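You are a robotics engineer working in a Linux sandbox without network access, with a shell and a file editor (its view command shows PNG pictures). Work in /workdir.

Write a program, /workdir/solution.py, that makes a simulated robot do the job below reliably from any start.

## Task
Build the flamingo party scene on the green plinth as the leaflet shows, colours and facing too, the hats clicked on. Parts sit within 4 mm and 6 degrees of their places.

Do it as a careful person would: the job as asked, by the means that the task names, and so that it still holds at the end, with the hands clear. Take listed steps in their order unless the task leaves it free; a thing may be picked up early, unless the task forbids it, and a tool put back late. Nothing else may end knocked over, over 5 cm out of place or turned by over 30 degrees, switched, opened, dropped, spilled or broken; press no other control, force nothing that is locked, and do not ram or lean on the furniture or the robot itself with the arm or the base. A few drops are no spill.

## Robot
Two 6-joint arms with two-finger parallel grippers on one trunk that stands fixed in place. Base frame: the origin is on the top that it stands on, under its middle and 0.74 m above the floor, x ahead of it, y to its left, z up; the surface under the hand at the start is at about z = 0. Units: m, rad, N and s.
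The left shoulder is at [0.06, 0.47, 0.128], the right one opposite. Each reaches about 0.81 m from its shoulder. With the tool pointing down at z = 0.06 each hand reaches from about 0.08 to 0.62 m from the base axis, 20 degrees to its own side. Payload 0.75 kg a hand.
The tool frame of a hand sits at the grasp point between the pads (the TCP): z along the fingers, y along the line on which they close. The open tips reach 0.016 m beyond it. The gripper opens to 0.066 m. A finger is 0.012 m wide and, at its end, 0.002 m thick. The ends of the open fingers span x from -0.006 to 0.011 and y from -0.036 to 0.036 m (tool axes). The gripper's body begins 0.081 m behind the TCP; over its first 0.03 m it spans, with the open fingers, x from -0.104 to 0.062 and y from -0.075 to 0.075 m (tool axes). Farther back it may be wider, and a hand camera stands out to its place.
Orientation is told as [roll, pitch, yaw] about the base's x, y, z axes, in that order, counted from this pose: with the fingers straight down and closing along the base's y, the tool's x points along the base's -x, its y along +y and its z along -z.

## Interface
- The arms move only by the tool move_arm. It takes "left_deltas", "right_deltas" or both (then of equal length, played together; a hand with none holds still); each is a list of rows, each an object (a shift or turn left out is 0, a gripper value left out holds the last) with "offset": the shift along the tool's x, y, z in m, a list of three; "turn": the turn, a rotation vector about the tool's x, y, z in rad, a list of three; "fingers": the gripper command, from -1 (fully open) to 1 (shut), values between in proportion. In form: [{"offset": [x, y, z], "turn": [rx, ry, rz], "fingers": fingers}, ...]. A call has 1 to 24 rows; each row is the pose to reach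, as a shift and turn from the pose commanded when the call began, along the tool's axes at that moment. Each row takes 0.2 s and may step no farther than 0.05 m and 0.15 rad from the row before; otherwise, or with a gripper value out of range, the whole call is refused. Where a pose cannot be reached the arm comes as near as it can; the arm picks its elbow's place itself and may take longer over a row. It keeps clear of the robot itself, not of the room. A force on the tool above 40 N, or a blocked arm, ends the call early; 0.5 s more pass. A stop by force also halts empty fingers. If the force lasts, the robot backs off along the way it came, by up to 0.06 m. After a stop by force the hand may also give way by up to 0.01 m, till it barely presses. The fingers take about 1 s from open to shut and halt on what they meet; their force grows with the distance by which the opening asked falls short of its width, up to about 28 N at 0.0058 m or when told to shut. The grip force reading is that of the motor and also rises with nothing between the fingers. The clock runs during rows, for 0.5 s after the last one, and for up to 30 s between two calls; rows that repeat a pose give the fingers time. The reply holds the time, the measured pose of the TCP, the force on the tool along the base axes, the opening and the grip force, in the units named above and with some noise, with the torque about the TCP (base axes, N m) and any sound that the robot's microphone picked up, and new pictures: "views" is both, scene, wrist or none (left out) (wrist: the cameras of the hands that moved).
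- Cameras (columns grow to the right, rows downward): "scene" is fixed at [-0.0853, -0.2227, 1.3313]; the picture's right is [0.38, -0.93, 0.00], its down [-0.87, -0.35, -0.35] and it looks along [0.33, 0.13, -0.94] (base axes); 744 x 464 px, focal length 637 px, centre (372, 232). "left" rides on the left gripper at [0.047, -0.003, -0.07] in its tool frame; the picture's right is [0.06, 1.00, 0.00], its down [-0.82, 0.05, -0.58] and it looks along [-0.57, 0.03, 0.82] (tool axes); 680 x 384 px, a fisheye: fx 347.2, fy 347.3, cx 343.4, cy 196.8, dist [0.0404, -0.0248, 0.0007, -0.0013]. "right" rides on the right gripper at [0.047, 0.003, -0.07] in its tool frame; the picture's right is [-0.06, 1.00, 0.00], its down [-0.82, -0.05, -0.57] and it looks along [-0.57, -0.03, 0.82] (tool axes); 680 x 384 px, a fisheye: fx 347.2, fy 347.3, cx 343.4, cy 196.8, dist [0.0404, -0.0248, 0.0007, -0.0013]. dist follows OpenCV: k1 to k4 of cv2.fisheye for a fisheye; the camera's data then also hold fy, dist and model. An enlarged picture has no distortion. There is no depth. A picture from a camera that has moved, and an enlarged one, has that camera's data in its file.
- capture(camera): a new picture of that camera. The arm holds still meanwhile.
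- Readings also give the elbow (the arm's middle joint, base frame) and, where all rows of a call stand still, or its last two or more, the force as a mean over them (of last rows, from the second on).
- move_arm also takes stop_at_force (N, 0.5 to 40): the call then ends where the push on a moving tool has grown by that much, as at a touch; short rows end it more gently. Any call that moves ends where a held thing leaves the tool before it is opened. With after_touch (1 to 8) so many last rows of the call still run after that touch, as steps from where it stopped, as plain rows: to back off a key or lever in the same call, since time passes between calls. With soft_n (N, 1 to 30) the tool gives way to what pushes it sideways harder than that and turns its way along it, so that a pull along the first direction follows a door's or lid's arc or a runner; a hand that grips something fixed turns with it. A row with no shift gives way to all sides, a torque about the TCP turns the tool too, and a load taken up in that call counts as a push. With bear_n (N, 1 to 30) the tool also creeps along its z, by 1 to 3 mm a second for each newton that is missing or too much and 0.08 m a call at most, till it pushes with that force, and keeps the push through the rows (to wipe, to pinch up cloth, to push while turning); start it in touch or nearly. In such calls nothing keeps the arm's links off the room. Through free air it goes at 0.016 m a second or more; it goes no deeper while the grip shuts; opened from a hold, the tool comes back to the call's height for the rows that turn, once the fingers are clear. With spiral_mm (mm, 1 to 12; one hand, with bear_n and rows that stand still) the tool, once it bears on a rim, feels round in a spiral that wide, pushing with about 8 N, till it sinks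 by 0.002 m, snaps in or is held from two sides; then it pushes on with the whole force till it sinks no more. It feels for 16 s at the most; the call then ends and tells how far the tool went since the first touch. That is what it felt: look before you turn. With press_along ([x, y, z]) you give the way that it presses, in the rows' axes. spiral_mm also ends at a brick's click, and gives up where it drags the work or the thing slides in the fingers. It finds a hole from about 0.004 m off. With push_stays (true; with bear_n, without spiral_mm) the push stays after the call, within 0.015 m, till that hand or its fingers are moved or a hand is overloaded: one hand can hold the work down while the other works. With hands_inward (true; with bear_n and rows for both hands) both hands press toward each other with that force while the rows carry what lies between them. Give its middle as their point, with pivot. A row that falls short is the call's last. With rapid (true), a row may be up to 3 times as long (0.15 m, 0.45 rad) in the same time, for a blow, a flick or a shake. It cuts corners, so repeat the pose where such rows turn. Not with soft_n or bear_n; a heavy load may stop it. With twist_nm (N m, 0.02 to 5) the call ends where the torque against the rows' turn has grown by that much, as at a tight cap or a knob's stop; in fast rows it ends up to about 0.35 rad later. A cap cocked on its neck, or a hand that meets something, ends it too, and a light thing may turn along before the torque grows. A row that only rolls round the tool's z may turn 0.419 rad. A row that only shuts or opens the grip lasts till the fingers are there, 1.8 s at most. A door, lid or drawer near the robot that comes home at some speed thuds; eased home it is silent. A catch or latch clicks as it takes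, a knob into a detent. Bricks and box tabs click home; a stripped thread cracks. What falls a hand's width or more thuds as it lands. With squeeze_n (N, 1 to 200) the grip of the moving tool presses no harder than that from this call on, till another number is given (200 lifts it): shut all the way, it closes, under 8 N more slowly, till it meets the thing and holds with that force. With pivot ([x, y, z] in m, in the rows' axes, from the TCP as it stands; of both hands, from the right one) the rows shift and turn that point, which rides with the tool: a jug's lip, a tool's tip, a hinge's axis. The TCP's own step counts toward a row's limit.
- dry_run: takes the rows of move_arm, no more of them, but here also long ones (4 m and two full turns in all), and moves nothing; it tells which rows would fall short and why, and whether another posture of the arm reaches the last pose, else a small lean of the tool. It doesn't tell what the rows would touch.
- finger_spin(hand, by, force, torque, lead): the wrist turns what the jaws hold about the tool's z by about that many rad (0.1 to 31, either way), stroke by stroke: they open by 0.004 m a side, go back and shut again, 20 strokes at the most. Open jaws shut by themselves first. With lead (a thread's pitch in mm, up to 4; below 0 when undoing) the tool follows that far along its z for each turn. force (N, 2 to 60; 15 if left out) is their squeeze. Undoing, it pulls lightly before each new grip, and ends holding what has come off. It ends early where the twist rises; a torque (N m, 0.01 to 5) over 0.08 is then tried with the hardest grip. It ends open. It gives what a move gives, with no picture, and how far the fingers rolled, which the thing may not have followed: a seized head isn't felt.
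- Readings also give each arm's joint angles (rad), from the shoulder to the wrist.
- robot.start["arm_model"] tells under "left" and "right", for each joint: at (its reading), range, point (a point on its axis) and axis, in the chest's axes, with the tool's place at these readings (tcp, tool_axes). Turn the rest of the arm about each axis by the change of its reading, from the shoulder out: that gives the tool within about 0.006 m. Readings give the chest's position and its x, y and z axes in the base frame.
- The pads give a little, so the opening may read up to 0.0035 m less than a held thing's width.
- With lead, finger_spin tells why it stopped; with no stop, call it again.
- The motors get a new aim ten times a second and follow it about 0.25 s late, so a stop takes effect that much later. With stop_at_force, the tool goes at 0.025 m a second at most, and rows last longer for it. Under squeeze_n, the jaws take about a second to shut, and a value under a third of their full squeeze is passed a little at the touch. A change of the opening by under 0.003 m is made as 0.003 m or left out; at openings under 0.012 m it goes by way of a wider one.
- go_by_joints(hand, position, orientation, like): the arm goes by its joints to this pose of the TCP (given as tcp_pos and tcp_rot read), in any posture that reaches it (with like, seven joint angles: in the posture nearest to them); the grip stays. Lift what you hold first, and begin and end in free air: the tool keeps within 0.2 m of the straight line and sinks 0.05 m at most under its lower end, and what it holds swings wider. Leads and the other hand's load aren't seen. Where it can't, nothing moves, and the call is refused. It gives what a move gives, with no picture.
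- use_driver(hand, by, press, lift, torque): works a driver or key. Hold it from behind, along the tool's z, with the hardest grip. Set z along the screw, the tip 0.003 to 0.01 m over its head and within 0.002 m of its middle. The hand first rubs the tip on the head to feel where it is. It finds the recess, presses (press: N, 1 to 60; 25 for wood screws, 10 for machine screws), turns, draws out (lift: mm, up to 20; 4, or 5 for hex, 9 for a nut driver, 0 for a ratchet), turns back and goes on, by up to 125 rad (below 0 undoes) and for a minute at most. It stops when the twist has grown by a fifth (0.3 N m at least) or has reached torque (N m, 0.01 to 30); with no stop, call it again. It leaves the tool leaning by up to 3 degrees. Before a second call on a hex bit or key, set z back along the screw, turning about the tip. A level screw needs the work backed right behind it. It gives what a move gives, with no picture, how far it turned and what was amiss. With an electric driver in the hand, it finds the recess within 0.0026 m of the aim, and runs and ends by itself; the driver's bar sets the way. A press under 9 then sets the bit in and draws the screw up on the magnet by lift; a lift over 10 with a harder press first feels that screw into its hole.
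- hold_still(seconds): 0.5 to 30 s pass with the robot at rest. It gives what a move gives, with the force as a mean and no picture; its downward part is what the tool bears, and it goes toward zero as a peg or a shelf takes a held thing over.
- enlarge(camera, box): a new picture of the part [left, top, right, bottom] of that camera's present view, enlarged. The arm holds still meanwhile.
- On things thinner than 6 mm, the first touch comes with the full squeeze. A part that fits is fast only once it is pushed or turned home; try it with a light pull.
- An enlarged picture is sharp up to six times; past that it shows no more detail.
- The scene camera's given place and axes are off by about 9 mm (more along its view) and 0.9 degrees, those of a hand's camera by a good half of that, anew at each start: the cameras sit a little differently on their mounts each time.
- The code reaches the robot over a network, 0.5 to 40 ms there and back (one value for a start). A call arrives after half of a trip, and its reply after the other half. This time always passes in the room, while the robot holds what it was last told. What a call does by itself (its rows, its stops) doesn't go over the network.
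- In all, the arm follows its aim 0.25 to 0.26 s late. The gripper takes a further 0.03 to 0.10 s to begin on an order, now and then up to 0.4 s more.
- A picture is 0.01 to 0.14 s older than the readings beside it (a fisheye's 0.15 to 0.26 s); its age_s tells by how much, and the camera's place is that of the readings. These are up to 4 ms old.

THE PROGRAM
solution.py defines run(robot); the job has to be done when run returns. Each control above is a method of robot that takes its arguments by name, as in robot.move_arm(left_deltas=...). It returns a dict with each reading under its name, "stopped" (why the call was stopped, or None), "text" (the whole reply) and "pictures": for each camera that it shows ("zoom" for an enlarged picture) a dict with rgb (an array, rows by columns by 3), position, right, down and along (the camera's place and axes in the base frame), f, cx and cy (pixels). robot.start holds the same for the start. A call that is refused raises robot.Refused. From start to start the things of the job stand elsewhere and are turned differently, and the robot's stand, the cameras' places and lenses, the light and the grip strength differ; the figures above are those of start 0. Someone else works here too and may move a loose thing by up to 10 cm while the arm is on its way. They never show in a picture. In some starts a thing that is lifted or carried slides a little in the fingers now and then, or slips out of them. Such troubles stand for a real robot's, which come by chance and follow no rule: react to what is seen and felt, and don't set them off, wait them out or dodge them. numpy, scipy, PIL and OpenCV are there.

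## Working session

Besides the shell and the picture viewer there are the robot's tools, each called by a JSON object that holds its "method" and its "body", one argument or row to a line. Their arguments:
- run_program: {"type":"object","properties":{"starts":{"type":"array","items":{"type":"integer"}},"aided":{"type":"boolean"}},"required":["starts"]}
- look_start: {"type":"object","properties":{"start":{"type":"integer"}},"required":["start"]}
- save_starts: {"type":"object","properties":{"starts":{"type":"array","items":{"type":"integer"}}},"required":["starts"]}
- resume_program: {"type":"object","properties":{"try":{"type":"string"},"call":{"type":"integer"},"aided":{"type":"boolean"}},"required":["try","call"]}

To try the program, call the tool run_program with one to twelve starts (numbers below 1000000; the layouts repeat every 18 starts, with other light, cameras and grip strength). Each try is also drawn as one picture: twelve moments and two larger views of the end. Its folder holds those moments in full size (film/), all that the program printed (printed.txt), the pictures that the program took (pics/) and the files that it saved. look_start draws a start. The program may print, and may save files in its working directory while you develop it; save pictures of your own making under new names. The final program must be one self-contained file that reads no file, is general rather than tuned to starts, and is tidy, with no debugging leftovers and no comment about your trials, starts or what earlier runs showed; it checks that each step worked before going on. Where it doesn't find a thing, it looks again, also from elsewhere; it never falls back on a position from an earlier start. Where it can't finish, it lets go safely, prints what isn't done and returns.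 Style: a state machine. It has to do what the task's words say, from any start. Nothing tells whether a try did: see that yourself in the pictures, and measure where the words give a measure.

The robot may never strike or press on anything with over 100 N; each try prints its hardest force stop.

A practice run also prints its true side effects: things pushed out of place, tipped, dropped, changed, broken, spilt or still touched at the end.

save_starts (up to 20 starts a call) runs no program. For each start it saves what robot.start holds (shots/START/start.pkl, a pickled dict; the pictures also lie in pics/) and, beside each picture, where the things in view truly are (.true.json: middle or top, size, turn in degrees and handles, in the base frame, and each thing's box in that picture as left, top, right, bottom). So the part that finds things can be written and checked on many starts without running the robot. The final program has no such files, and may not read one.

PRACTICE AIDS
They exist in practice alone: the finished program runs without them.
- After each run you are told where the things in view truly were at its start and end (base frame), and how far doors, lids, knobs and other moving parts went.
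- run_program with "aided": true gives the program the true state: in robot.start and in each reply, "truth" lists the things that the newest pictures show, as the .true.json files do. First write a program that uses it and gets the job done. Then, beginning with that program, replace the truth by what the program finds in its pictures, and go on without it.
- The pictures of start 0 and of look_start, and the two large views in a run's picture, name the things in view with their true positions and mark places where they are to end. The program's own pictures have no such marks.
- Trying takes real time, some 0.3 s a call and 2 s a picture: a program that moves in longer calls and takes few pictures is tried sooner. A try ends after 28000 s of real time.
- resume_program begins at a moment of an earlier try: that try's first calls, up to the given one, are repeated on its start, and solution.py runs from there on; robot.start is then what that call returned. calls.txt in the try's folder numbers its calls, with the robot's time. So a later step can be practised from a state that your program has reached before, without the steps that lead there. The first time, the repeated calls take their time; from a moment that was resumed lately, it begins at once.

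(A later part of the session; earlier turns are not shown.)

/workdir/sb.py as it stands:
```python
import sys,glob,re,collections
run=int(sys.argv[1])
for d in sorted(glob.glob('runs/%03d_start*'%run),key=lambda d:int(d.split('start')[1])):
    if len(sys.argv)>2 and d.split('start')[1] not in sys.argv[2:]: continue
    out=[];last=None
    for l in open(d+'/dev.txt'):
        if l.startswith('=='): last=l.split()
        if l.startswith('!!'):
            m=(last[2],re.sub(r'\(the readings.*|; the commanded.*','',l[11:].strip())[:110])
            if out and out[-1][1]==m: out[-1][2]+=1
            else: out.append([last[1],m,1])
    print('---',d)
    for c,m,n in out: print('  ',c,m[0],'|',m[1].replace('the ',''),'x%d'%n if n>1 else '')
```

{"method": "run_program", "body": {
  "starts": [18,19,20,21,22,23,24,25,32,35],
  "aided": true
}}

```text
start 18: the program ran to its end; ended at 1482 s after 752 calls; force stops 0; side effects: none; picture: runs/026_start18/film.png
truly, at the start (base frame, m): flamingo figure middle [0.427, 0.23, 0.067], turned -90.0 degrees; flamingo figure middle [0.427, 0.15, 0.061], turned -90.0 degrees; balloon bunch middle [0.377, 0.23, 0.03], turned -90.0 degrees; balloon bunch middle [0.377, 0.15, 0.03], turned -90.0 degrees; balloon bunch middle [0.327, 0.19, 0.03], turned -90.0 degrees; backdrop middle [0.477, 0.19, 0.091], turned -90.0 degrees; tall balloon middle [0.427, -0.346, 0.065], turned -90.0 degrees; tall balloon middle [0.467, -0.224, 0.065], turned -90.0 degrees; short balloon middle [0.394, -0.36, 0.026], turned -59.0 degrees; short balloon middle [0.484, -0.373, 0.011], turned 122.0 degrees; tall balloon middle [0.466, -0.304, 0.065], turned -90.0 degrees; tall balloon middle [0.428, -0.264, 0.065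], turned -90.0 degrees; short balloon middle [0.315, -0.21, 0.013], turned 158.0 degrees; short balloon middle [0.433, -0.148, 0.013], turned -61.0 degrees; toy present middle [0.239, -0.387, 0.014], turned 92.0 degrees; toy present middle [0.234, -0.215, 0.02], turned 71.0 degrees
truly, at the end (base frame, m): flamingo figure middle [0.352, 0.056, 0.035], turned 176.0 degrees; flamingo figure middle [0.322, -0.079, 0.065], turned 90.0 degrees; balloon bunch middle [0.265, 0.017, 0.034], turned -90.0 degrees; balloon bunch middle [0.292, -0.045, 0.034], turned -90.0 degrees; balloon bunch middle [0.264, -0.107, 0.034], turned -90.0 degrees; backdrop middle [0.358, -0.045, 0.095], turned -90.0 degrees; tall balloon middle [0.357, 0.036, 0.068], turned -105.0 degrees; tall balloon middle [0.33, 0.064, 0.068], turned 14.0 degrees; short balloon middle [0.307, 0.038, 0.049], turned -9.0 degrees; short balloon middle [0.284, 0.067, 0.049], turned 75.0 degrees; tall balloon middle [0.351, -0.133, 0.068], turned -76.0 degrees; tall balloon middle [0.332, -0.155, 0.069], turned -59.0 degrees; short balloon middle [0.308, -0.127, 0.049], turned 47.0 degrees; short balloon middle [0.285, -0.155, 0.049], turned 101.0 degrees; toy present middle [0.264, -0.029, 0.026], turned 180.0 degrees; toy present middle [0.264, -0.062, 0.026], turned 89.0 degrees
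Not done: the yellow hat is not in its place (there is no way to take hold of the yellow hat).

start 19: the program ran to its end; ended at 1304 s after 673 calls; force stops 0; side effects: none; picture: runs/026_start19/film.png
truly, at the start (base frame, m): flamingo figure middle [0.427, 0.23, 0.067], turned -90.0 degrees; flamingo figure middle [0.427, 0.15, 0.061], turned -90.0 degrees; balloon bunch middle [0.377, 0.23, 0.03], turned -90.0 degrees; balloon bunch middle [0.377, 0.15, 0.03], turned -90.0 degrees; balloon bunch middle [0.327, 0.19, 0.03], turned -90.0 degrees; backdrop middle [0.477, 0.19, 0.091], turned -90.0 degrees; tall balloon middle [0.426, -0.346, 0.065], turned -90.0 degrees; tall balloon middle [0.468, -0.224, 0.065], turned -90.0 degrees; short balloon middle [0.421, -0.385, 0.007], turned 81.0 degrees; short balloon middle [0.33, -0.305, 0.027], turned -51.0 degrees; tall balloon middle [0.466, -0.304, 0.065], turned -90.0 degrees; tall balloon middle [0.427, -0.264, 0.065], turned -90.0 degrees; short balloon middle [0.424, -0.17, 0.013], turned 35.0 degrees; short balloon middle [0.514, -0.083, 0.011], turned -119.0 degrees; toy present middle [0.214, -0.357, 0.02], turned -32.0 degrees; toy present middle [0.289, -0.194, 0.02], turned -26.0 degrees
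truly, at the end (base frame, m): flamingo figure middle [0.324, -0.01, 0.071], turned -90.0 degrees; flamingo figure middle [0.321, -0.079, 0.065], turned 90.0 degrees; balloon bunch middle [0.264, 0.017, 0.034], turned -91.0 degrees; balloon bunch middle [0.292, -0.045, 0.034], turned -91.0 degrees; balloon bunch middle [0.263, -0.107, 0.034], turned -90.0 degrees; backdrop middle [0.357, -0.046, 0.095], turned -90.0 degrees; tall balloon middle [0.352, 0.037, 0.068], turned -59.0 degrees; tall balloon middle [0.33, 0.064, 0.068], turned -57.0 degrees; short balloon middle [0.308, 0.036, 0.049], turned -179.0 degrees; short balloon middle [0.283, 0.063, 0.049], turned -84.0 degrees; tall balloon middle [0.35, -0.134, 0.068], turned -76.0 degrees; tall balloon middle [0.327, -0.161, 0.068], turned -76.0 degrees; short balloon middle [0.308, -0.129, 0.049], turned -158.0 degrees; short balloon middle [0.282, -0.155, 0.049], turned 89.0 degrees; toy present middle [0.263, -0.029, 0.026], turned 0.0 degrees; toy present middle [0.264, -0.062, 0.026], turned 0.0 degrees
The scene is built.

start 20: the program ran to its end; ended at 1155 s after 613 calls; force stops 0; side effects: none; picture: runs/026_start20/film.png
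truly, at the start (base frame, m): flamingo figure middle [0.427, 0.23, 0.067], turned -90.0 degrees; flamingo figure middle [0.427, 0.15, 0.061], turned -90.0 degrees; balloon bunch middle [0.377, 0.23, 0.03], turned -90.0 degrees; balloon bunch middle [0.377, 0.15, 0.03], turned -90.0 degrees; balloon bunch middle [0.327, 0.19, 0.03], turned -90.0 degrees; backdrop middle [0.477, 0.19, 0.091], turned -90.0 degrees; tall balloon middle [0.426, -0.346, 0.065], turned -90.0 degrees; tall balloon middle [0.468, -0.224, 0.065], turned -90.0 degrees; short balloon middle [0.519, -0.309, 0.009], turned 18.0 degrees; short balloon middle [0.371, -0.415, 0.007], turned -83.0 degrees; tall balloon middle [0.466, -0.304, 0.065], turned -90.0 degrees; tall balloon middle [0.427, -0.264, 0.065], turned -90.0 degrees; short balloon middle [0.444, -0.118, 0.013], turned 137.0 degrees; short balloon middle [0.49, 0.005, 0.013], turned -26.0 degrees; toy present middle [0.302, -0.318, 0.02], turned -111.0 degrees; toy present middle [0.115, -0.157, 0.014], turned 80.0 degrees
truly, at the end (base frame, m): flamingo figure middle [0.323, -0.009, 0.071], turned -90.0 degrees; flamingo figure middle [0.109, 0.033, 0.002], turned 58.0 degrees; balloon bunch middle [0.265, 0.017, 0.034], turned -91.0 degrees; balloon bunch middle [0.293, -0.045, 0.034], turned -90.0 degrees; balloon bunch middle [0.265, -0.107, 0.034], turned -90.0 degrees; backdrop middle [0.36, -0.045, 0.095], turned -90.0 degrees; tall balloon middle [0.353, 0.037, 0.068], turned -101.0 degrees; tall balloon middle [0.332, 0.064, 0.068], turned -15.0 degrees; short balloon middle [0.31, 0.035, 0.049], turned -169.0 degrees; short balloon middle [0.287, 0.066, 0.049], turned 14.0 degrees; tall balloon middle [0.352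, -0.132, 0.069], turned -75.0 degrees; tall balloon middle [0.334, -0.159, 0.069], turned -59.0 degrees; short balloon middle [0.308, -0.128, 0.049], turned 73.0 degrees; short balloon middle [0.285, -0.156, 0.049], turned 87.0 degrees; toy present middle [0.266, -0.028, 0.026], turned -90.0 degrees; toy present middle [0.265, -0.062, 0.026], turned 90.0 degrees
Not done: the orange flamingo is not in its place (there is no room to bring the orange flamingo to its seat).
Not done: the teal hat is not in its place (its turn did not come).

start 21: the program ran to its end; ended at 1556 s after 837 calls; force stops 1, the hardest at 53 N; side effects: none; picture: runs/026_start21/film.png
truly, at the start (base frame, m): flamingo figure middle [0.427, 0.23, 0.067], turned -90.0 degrees; flamingo figure middle [0.427, 0.15, 0.061], turned -90.0 degrees; balloon bunch middle [0.377, 0.23, 0.03], turned -90.0 degrees; balloon bunch middle [0.377, 0.15, 0.03], turned -90.0 degrees; balloon bunch middle [0.327, 0.19, 0.03], turned -90.0 degrees; backdrop middle [0.477, 0.19, 0.091], turned -90.0 degrees; tall balloon middle [0.427, -0.346, 0.065], turned -90.0 degrees; tall balloon middle [0.468, -0.223, 0.065], turned -90.0 degrees; short balloon middle [0.523, -0.395, 0.007], turned 104.0 degrees; short balloon middle [0.35, -0.385, 0.007], turned -79.0 degrees; tall balloon middle [0.466, -0.304, 0.065], turned -90.0 degrees; tall balloon middle [0.428, -0.264, 0.065], turned -90.0 degrees; short balloon middle [0.465, -0.065, 0.013], turned -32.0 degrees; short balloon middle [0.407, -0.149, 0.013], turned -29.0 degrees; toy present middle [0.261, -0.391, 0.008], turned -4.0 degrees; toy present middle [0.185, -0.173, 0.014], turned 91.0 degrees
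truly, at the end (base frame, m): flamingo figure middle [0.323, -0.009, 0.071], turned -90.0 degrees; flamingo figure middle [0.323, -0.079, 0.065], turned 90.0 degrees; balloon bunch middle [0.265, 0.017, 0.034], turned -90.0 degrees; balloon bunch middle [0.293, -0.045, 0.034], turned -90.0 degrees; balloon bunch middle [0.265, -0.107, 0.034], turned -90.0 degrees; backdrop middle [0.357, -0.045, 0.095], turned -90.0 degrees; tall balloon middle [0.352, 0.04, 0.069], turned -104.0 degrees; tall balloon middle [0.332, 0.064, 0.069], turned -31.0 degrees; short balloon middle [0.31, 0.038, 0.049], turned -167.0 degrees; short balloon middle [0.287, 0.065, 0.049], turned 120.0 degrees; tall balloon middle [0.354, -0.131, 0.069], turned -76.0 degrees; tall balloon middle [0.336, -0.156, 0.069], turned -78.0 degrees; short balloon middle [0.309, -0.128, 0.049], turned 167.0 degrees; short balloon middle [0.286, -0.154, 0.049], turned 178.0 degrees; toy present middle [0.265, -0.029, 0.026], turned 89.0 degrees; toy present middle [0.265, -0.063, 0.026], turned 90.0 degrees
The scene is built.

start 22: the program ran to its end; ended at 1311 s after 691 calls; force stops 0; side effects: none; picture: runs/026_start22/film.png
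truly, at the start (base frame, m): flamingo figure middle [0.427, 0.23, 0.067], turned -90.0 degrees; flamingo figure middle [0.427, 0.15, 0.061], turned -90.0 degrees; balloon bunch middle [0.377, 0.23, 0.03], turned -90.0 degrees; balloon bunch middle [0.377, 0.15, 0.03], turned -90.0 degrees; balloon bunch middle [0.327, 0.19, 0.03], turned -90.0 degrees; backdrop middle [0.477, 0.19, 0.091], turned -90.0 degrees; tall balloon middle [0.427, -0.346, 0.065], turned -90.0 degrees; tall balloon middle [0.468, -0.223, 0.065], turned -90.0 degrees; short balloon middle [0.5, -0.369, 0.009], turned -31.0 degrees; short balloon middle [0.34, -0.377, 0.01], turned 72.0 degrees; tall balloon middle [0.466, -0.304, 0.065], turned -90.0 degrees; tall balloon middle [0.428, -0.264, 0.065], turned -90.0 degrees; short balloon middle [0.321, -0.234, 0.023], turned 136.0 degrees; short balloon middle [0.416, 0.024, 0.013], turned -128.0 degrees; toy present middle [0.221, -0.329, 0.02], turned 26.0 degrees; toy present middle [0.221, -0.2, 0.02], turned -114.0 degrees
truly, at the end (base frame, m): flamingo figure middle [0.322, -0.009, 0.071], turned -91.0 degrees; flamingo figure middle [0.322, -0.078, 0.065], turned 90.0 degrees; balloon bunch middle [0.264, 0.018, 0.034], turned -90.0 degrees; balloon bunch middle [0.293, -0.044, 0.034], turned -90.0 degrees; balloon bunch middle [0.264, -0.106, 0.034], turned -90.0 degrees; backdrop middle [0.355, -0.044, 0.095], turned -90.0 degrees; tall balloon middle [0.352, 0.038, 0.068], turned -59.0 degrees; tall balloon middle [0.335, 0.065, 0.068], turned -2.0 degrees; short balloon middle [0.307, 0.039, 0.049], turned 148.0 degrees; short balloon middle [0.285, 0.065, 0.049], turned 100.0 degrees; tall balloon middle [0.351, -0.133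, 0.068], turned -75.0 degrees; tall balloon middle [0.329, -0.16, 0.068], turned -75.0 degrees; short balloon middle [0.307, -0.127, 0.049], turned 95.0 degrees; short balloon middle [0.283, -0.155, 0.049], turned 60.0 degrees; toy present middle [0.264, -0.028, 0.026], turned 90.0 degrees; toy present middle [0.264, -0.062, 0.026], turned -91.0 degrees
The scene is built.

start 23: the program ran to its end; ended at 1313 s after 699 calls; force stops 0; side effects: none; picture: runs/026_start23/film.png
truly, at the start (base frame, m): flamingo figure middle [0.427, 0.23, 0.067], turned -90.0 degrees; flamingo figure middle [0.427, 0.15, 0.061], turned -90.0 degrees; balloon bunch middle [0.377, 0.23, 0.03], turned -90.0 degrees; balloon bunch middle [0.377, 0.15, 0.03], turned -90.0 degrees; balloon bunch middle [0.327, 0.19, 0.03], turned -90.0 degrees; backdrop middle [0.477, 0.19, 0.091], turned -90.0 degrees; tall balloon middle [0.426, -0.346, 0.065], turned -90.0 degrees; tall balloon middle [0.468, -0.224, 0.065], turned -90.0 degrees; short balloon middle [0.505, -0.356, 0.012], turned 177.0 degrees; short balloon middle [0.302, -0.266, 0.013], turned 164.0 degrees; tall balloon middle [0.466, -0.304, 0.065], turned -90.0 degrees; tall balloon middle [0.427, -0.264, 0.065], turned -90.0 degrees; short balloon middle [0.342, -0.265, 0.045], turned -90.0 degrees; short balloon middle [0.46, 0.026, 0.013], turned -59.0 degrees; toy present middle [0.291, -0.408, 0.014], turned 65.0 degrees; toy present middle [0.282, -0.195, 0.02], turned -125.0 degrees
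truly, at the end (base frame, m): flamingo figure middle [0.32, -0.01, 0.071], turned -90.0 degrees; flamingo figure middle [0.322, -0.079, 0.065], turned 90.0 degrees; balloon bunch middle [0.265, 0.016, 0.034], turned -90.0 degrees; balloon bunch middle [0.292, -0.045, 0.034], turned -90.0 degrees; balloon bunch middle [0.264, -0.108, 0.034], turned -90.0 degrees; backdrop middle [0.357, -0.045, 0.095], turned -90.0 degrees; tall balloon middle [0.358, 0.042, 0.068], turned -102.0 degrees; tall balloon middle [0.332, 0.064, 0.069], turned -98.0 degrees; short balloon middle [0.309, 0.036, 0.049], turned -15.0 degrees; short balloon middle [0.285, 0.064, 0.049], turned 73.0 degrees; tall balloon middle [0.357, -0.127, 0.068], turned -75.0 degrees; tall balloon middle [0.329, -0.16, 0.068], turned -75.0 degrees; short balloon middle [0.308, -0.127, 0.049], turned -60.0 degrees; short balloon middle [0.284, -0.155, 0.049], turned 92.0 degrees; toy present middle [0.264, -0.029, 0.026], turned 180.0 degrees; toy present middle [0.264, -0.062, 0.026], turned -91.0 degrees
The scene is built.

start 24: the program ran to its end; ended at 1403 s after 736 calls; force stops 0; side effects: none; picture: runs/026_start24/film.png
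truly, at the start (base frame, m): flamingo figure middle [0.427, 0.23, 0.067], turned -90.0 degrees; flamingo figure middle [0.427, 0.15, 0.061], turned -90.0 degrees; balloon bunch middle [0.377, 0.23, 0.03], turned -90.0 degrees; balloon bunch middle [0.377, 0.15, 0.03], turned -90.0 degrees; balloon bunch middle [0.327, 0.19, 0.03], turned -90.0 degrees; backdrop middle [0.477, 0.19, 0.091], turned -90.0 degrees; tall balloon middle [0.426, -0.346, 0.065], turned -90.0 degrees; tall balloon middle [0.468, -0.224, 0.065], turned -90.0 degrees; short balloon middle [0.354, -0.31, 0.029], turned -162.0 degrees; short balloon middle [0.301, -0.26, 0.013], turned -31.0 degrees; tall balloon middle [0.466, -0.304, 0.065], turned -90.0 degrees; tall balloon middle [0.427, -0.264, 0.065], turned -90.0 degrees; short balloon middle [0.489, 0.006, 0.013], turned -155.0 degrees; short balloon middle [0.438, -0.09, 0.013], turned 80.0 degrees; toy present middle [0.202, -0.386, 0.014], turned -46.0 degrees; toy present middle [0.133, -0.163, 0.014], turned -53.0 degrees
truly, at the end (base frame, m): flamingo figure middle [0.322, -0.009, 0.071], turned -90.0 degrees; flamingo figure middle [0.322, -0.079, 0.065], turned 90.0 degrees; balloon bunch middle [0.264, 0.017, 0.034], turned -90.0 degrees; balloon bunch middle [0.292, -0.045, 0.034], turned -90.0 degrees; balloon bunch middle [0.264, -0.107, 0.034], turned -90.0 degrees; backdrop middle [0.356, -0.045, 0.095], turned -90.0 degrees; tall balloon middle [0.352, 0.038, 0.068], turned -59.0 degrees; tall balloon middle [0.334, 0.066, 0.069], turned 1.0 degrees; short balloon middle [0.308, 0.036, 0.049], turned -73.0 degrees; short balloon middle [0.284, 0.065, 0.049], turned 129.0 degrees; tall balloon middle [0.357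, -0.129, 0.068], turned -75.0 degrees; tall balloon middle [0.335, -0.156, 0.068], turned -75.0 degrees; short balloon middle [0.309, -0.127, 0.049], turned 75.0 degrees; short balloon middle [0.436, -0.09, 0.013], turned 80.0 degrees; toy present middle [0.264, -0.029, 0.026], turned 0.0 degrees; toy present middle [0.264, -0.063, 0.026], turned 0.0 degrees
Not done: the purple short balloon is not in its place (the right arm found no free path).

start 25: the program ran to its end; ended at 1355 s after 721 calls; force stops 0; side effects: none; picture: runs/026_start25/film.png
truly, at the start (base frame, m): flamingo figure middle [0.427, 0.23, 0.067], turned -90.0 degrees; flamingo figure middle [0.427, 0.15, 0.061], turned -90.0 degrees; balloon bunch middle [0.377, 0.23, 0.03], turned -90.0 degrees; balloon bunch middle [0.377, 0.15, 0.03], turned -90.0 degrees; balloon bunch middle [0.327, 0.19, 0.03], turned -90.0 degrees; backdrop middle [0.477, 0.19, 0.091], turned -90.0 degrees; tall balloon middle [0.426, -0.346, 0.065], turned -90.0 degrees; tall balloon middle [0.468, -0.224, 0.065], turned -90.0 degrees; short balloon middle [0.501, -0.381, 0.009], turned -33.0 degrees; short balloon middle [0.344, -0.387, 0.007], turned 91.0 degrees; tall balloon middle [0.466, -0.304, 0.065], turned -90.0 degrees; tall balloon middle [0.427, -0.264, 0.065], turned -90.0 degrees; short balloon middle [0.48, -0.147, 0.013], turned 33.0 degrees; short balloon middle [0.426, 0.025, 0.013], turned -13.0 degrees; toy present middle [0.209, -0.384, 0.014], turned -31.0 degrees; toy present middle [0.181, -0.223, 0.008], turned 93.0 degrees
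truly, at the end (base frame, m): flamingo figure middle [0.324, -0.011, 0.071], turned -90.0 degrees; flamingo figure middle [0.324, -0.08, 0.065], turned 90.0 degrees; balloon bunch middle [0.264, 0.015, 0.034], turned -90.0 degrees; balloon bunch middle [0.292, -0.047, 0.034], turned -90.0 degrees; balloon bunch middle [0.264, -0.109, 0.034], turned -90.0 degrees; backdrop middle [0.354, -0.047, 0.095], turned -90.0 degrees; tall balloon middle [0.352, 0.04, 0.069], turned -58.0 degrees; tall balloon middle [0.331, 0.063, 0.069], turned -1.0 degrees; short balloon middle [0.308, 0.034, 0.049], turned 104.0 degrees; short balloon middle [0.284, 0.063, 0.049], turned 105.0 degrees; tall balloon middle [0.352, -0.133, 0.069], turned -84.0 degrees; tall balloon middle [0.329, -0.162, 0.068], turned -75.0 degrees; short balloon middle [0.492, -0.136, 0.013], turned 14.0 degrees; short balloon middle [0.283, -0.158, 0.049], turned 105.0 degrees; toy present middle [0.264, -0.031, 0.026], turned 1.0 degrees; toy present middle [0.264, -0.064, 0.026], turned -88.0 degrees
Not done: the yellow short balloon is not in its place (there is no room to bring the yellow short balloon to its seat).

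start 32: the program ran to its end; ended at 1270 s after 660 calls; force stops 0; side effects: none; picture: runs/026_start32/film.png
truly, at the start (base frame, m): flamingo figure middle [0.427, 0.23, 0.067], turned -90.0 degrees; flamingo figure middle [0.427, 0.15, 0.061], turned -90.0 degrees; balloon bunch middle [0.377, 0.23, 0.03], turned -90.0 degrees; balloon bunch middle [0.377, 0.15, 0.03], turned -90.0 degrees; balloon bunch middle [0.327, 0.19, 0.03], turned -90.0 degrees; backdrop middle [0.477, 0.19, 0.091], turned -90.0 degrees; tall balloon middle [0.427, -0.346, 0.065], turned -90.0 degrees; tall balloon middle [0.467, -0.224, 0.065], turned -90.0 degrees; short balloon middle [0.326, -0.307, 0.025], turned -59.0 degrees; short balloon middle [0.504, -0.286, 0.013], turned 11.0 degrees; tall balloon middle [0.466, -0.304, 0.065], turned -90.0 degrees; tall balloon middle [0.428, -0.264, 0.065], turned -90.0 degrees; short balloon middle [0.47, -0.073, 0.013], turned 83.0 degrees; short balloon middle [0.425, 0.034, 0.013], turned -116.0 degrees; toy present middle [0.278, -0.361, 0.02], turned 76.0 degrees; toy present middle [0.213, 0.09, 0.02], turned -105.0 degrees
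truly, at the end (base frame, m): flamingo figure middle [0.324, -0.008, 0.071], turned -90.0 degrees; flamingo figure middle [0.324, -0.077, 0.065], turned 90.0 degrees; balloon bunch middle [0.264, 0.019, 0.034], turned -90.0 degrees; balloon bunch middle [0.292, -0.043, 0.034], turned -90.0 degrees; balloon bunch middle [0.263, -0.105, 0.034], turned -90.0 degrees; backdrop middle [0.358, -0.044, 0.095], turned -90.0 degrees; tall balloon middle [0.357, 0.042, 0.069], turned -59.0 degrees; tall balloon middle [0.336, 0.067, 0.069], turned -136.0 degrees; short balloon middle [0.309, 0.039, 0.049], turned -12.0 degrees; short balloon middle [0.286, 0.067, 0.049], turned 120.0 degrees; tall balloon middle [0.355, -0.126, 0.068], turned -76.0 degrees; tall balloon middle [0.332, -0.153, 0.069], turned -75.0 degrees; short balloon middle [0.463, -0.073, 0.013], turned 84.0 degrees; short balloon middle [0.282, -0.153, 0.049], turned 66.0 degrees; toy present middle [0.264, -0.026, 0.026], turned 179.0 degrees; toy present middle [0.264, -0.06, 0.026], turned -90.0 degrees
Not done: the yellow short balloon is not in its place (there is no room to bring the yellow short balloon to its seat).

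start 35: the program ran to its end; ended at 1234 s after 667 calls; force stops 0; side effects: none; picture: runs/026_start35/film.png
truly, at the start (base frame, m): flamingo figure middle [0.427, 0.23, 0.067], turned -90.0 degrees; flamingo figure middle [0.427, 0.15, 0.061], turned -90.0 degrees; balloon bunch middle [0.377, 0.23, 0.03], turned -90.0 degrees; balloon bunch middle [0.377, 0.15, 0.03], turned -90.0 degrees; balloon bunch middle [0.327, 0.19, 0.03], turned -90.0 degrees; backdrop middle [0.477, 0.19, 0.091], turned -90.0 degrees; tall balloon middle [0.427, -0.346, 0.065], turned -90.0 degrees; tall balloon middle [0.468, -0.223, 0.065], turned -90.0 degrees; short balloon middle [0.351, -0.383, 0.009], turned -71.0 degrees; short balloon middle [0.306, -0.283, 0.013], turned 170.0 degrees; tall balloon middle [0.466, -0.304, 0.065], turned -90.0 degrees; tall balloon middle [0.428, -0.264, 0.065], turned -90.0 degrees; short balloon middle [0.458, 0.03, 0.013], turned -55.0 degrees; short balloon middle [0.382, -0.225, 0.045], turned -90.0 degrees; toy present middle [0.297, -0.402, 0.014], turned -49.0 degrees; toy present middle [0.145, -0.175, 0.014], turned -111.0 degrees
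truly, at the end (base frame, m): flamingo figure middle [0.324, -0.008, 0.071], turned -90.0 degrees; flamingo figure middle [0.324, -0.078, 0.065], turned 90.0 degrees; balloon bunch middle [0.266, 0.018, 0.034], turned -90.0 degrees; balloon bunch middle [0.294, -0.044, 0.034], turned -91.0 degrees; balloon bunch middle [0.265, -0.106, 0.034], turned -90.0 degrees; backdrop middle [0.356, -0.044, 0.095], turned -90.0 degrees; tall balloon middle [0.357, 0.043, 0.069], turned -59.0 degrees; tall balloon middle [0.336, 0.066, 0.069], turned -33.0 degrees; short balloon middle [0.308, 0.038, 0.049], turned -148.0 degrees; short balloon middle [0.287, 0.065, 0.049], turned 75.0 degrees; tall balloon middle [0.353, -0.133, 0.068], turned -75.0 degrees; tall balloon middle [0.333, -0.157, 0.069], turned -60.0 degrees; short balloon middle [0.311, -0.127, 0.049], turned 78.0 degrees; short balloon middle [0.285, -0.154, 0.049], turned -89.0 degrees; toy present middle [0.265, -0.028, 0.026], turned 0.0 degrees; toy present middle [0.265, -0.062, 0.026], turned -90.0 degrees
The scene is built.
```

```bash
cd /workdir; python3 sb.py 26
```

```text
--- runs/026_start18
   149 measure | pink bunch has moved in fingers 
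   596 release | orange tall balloon was not seen in its seat 
   690 measure | seat of yellow hat was not seen from two sides 
   699 find_plinth | plinth had to be looked for 
   706 carry | left arm was stopped: stopped in row 17 (left hand): held thing left tool 
   708 recover | yellow hat is not in hand 
   712 locate | yellow hat is not where it was 
   736 plan | there is no way to take hold of yellow hat x4
--- runs/026_start19
   552 release | yellow tall balloon was not seen in its seat 
--- runs/026_start20
   402 measure | orange flamingo has moved in fingers 
   406 carry | there is no room to bring orange flamingo to its seat x8
--- runs/026_start21
   465 locate | yellow hat is not where it was 
   510 insert | yellow hat did not find its way in 
   698 insert | pale backdrop did not find its way in x6
--- runs/026_start22
   632 insert | pale backdrop did not find its way in 
--- runs/026_start23
   568 release | yellow tall balloon was not seen in its seat 
   650 measure | seat of pale backdrop was not seen from two sides 
--- runs/026_start24
   250 locate | pink short balloon is not where it was 
   358 locate | right arm found no free path x13
   411 insert | orange flamingo did not find its way in 
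   661 insert | pale backdrop did not find its way in 
--- runs/026_start25
   88 measure | left arm found no free path 
   211 insert | yellow bunch did not find its way in 
   337 put_down | there is no room to put yellow short balloon down 
   337 carry | there is no room to bring yellow short balloon to its seat x9
   654 release | pink tall balloon was not seen in its seat 
--- runs/026_start32
   177 measure | right arm found no free path 
   284 put_down | there is no room to put yellow short balloon down 
   284 carry | there is no room to bring yellow short balloon to its seat x9
--- runs/026_start35
   443 insert | yellow hat did not find its way in 
   576 release | orange tall balloon was not seen in its seat 
```

```bash
cd /workdir && wc -l src/*.py && ls runs | tail -15
```

```text
   149 src/a_geometry.py
   108 src/b_kinematics.py
   145 src/c_camera.py
   133 src/d_arm.py
   217 src/e_plinth.py
   186 src/f_shapes.py
   176 src/g_seeing.py
   256 src/h_scene.py
   270 src/i_planning.py
   100 src/j_landing.py
   405 src/k_job.py
  2145 total
025_start15
025_start16
025_start17
025_start8
025_start9
026_start18
026_start19
026_start20
026_start21
026_start22
026_start23
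026_start24
026_start25
026_start32
026_start35
```

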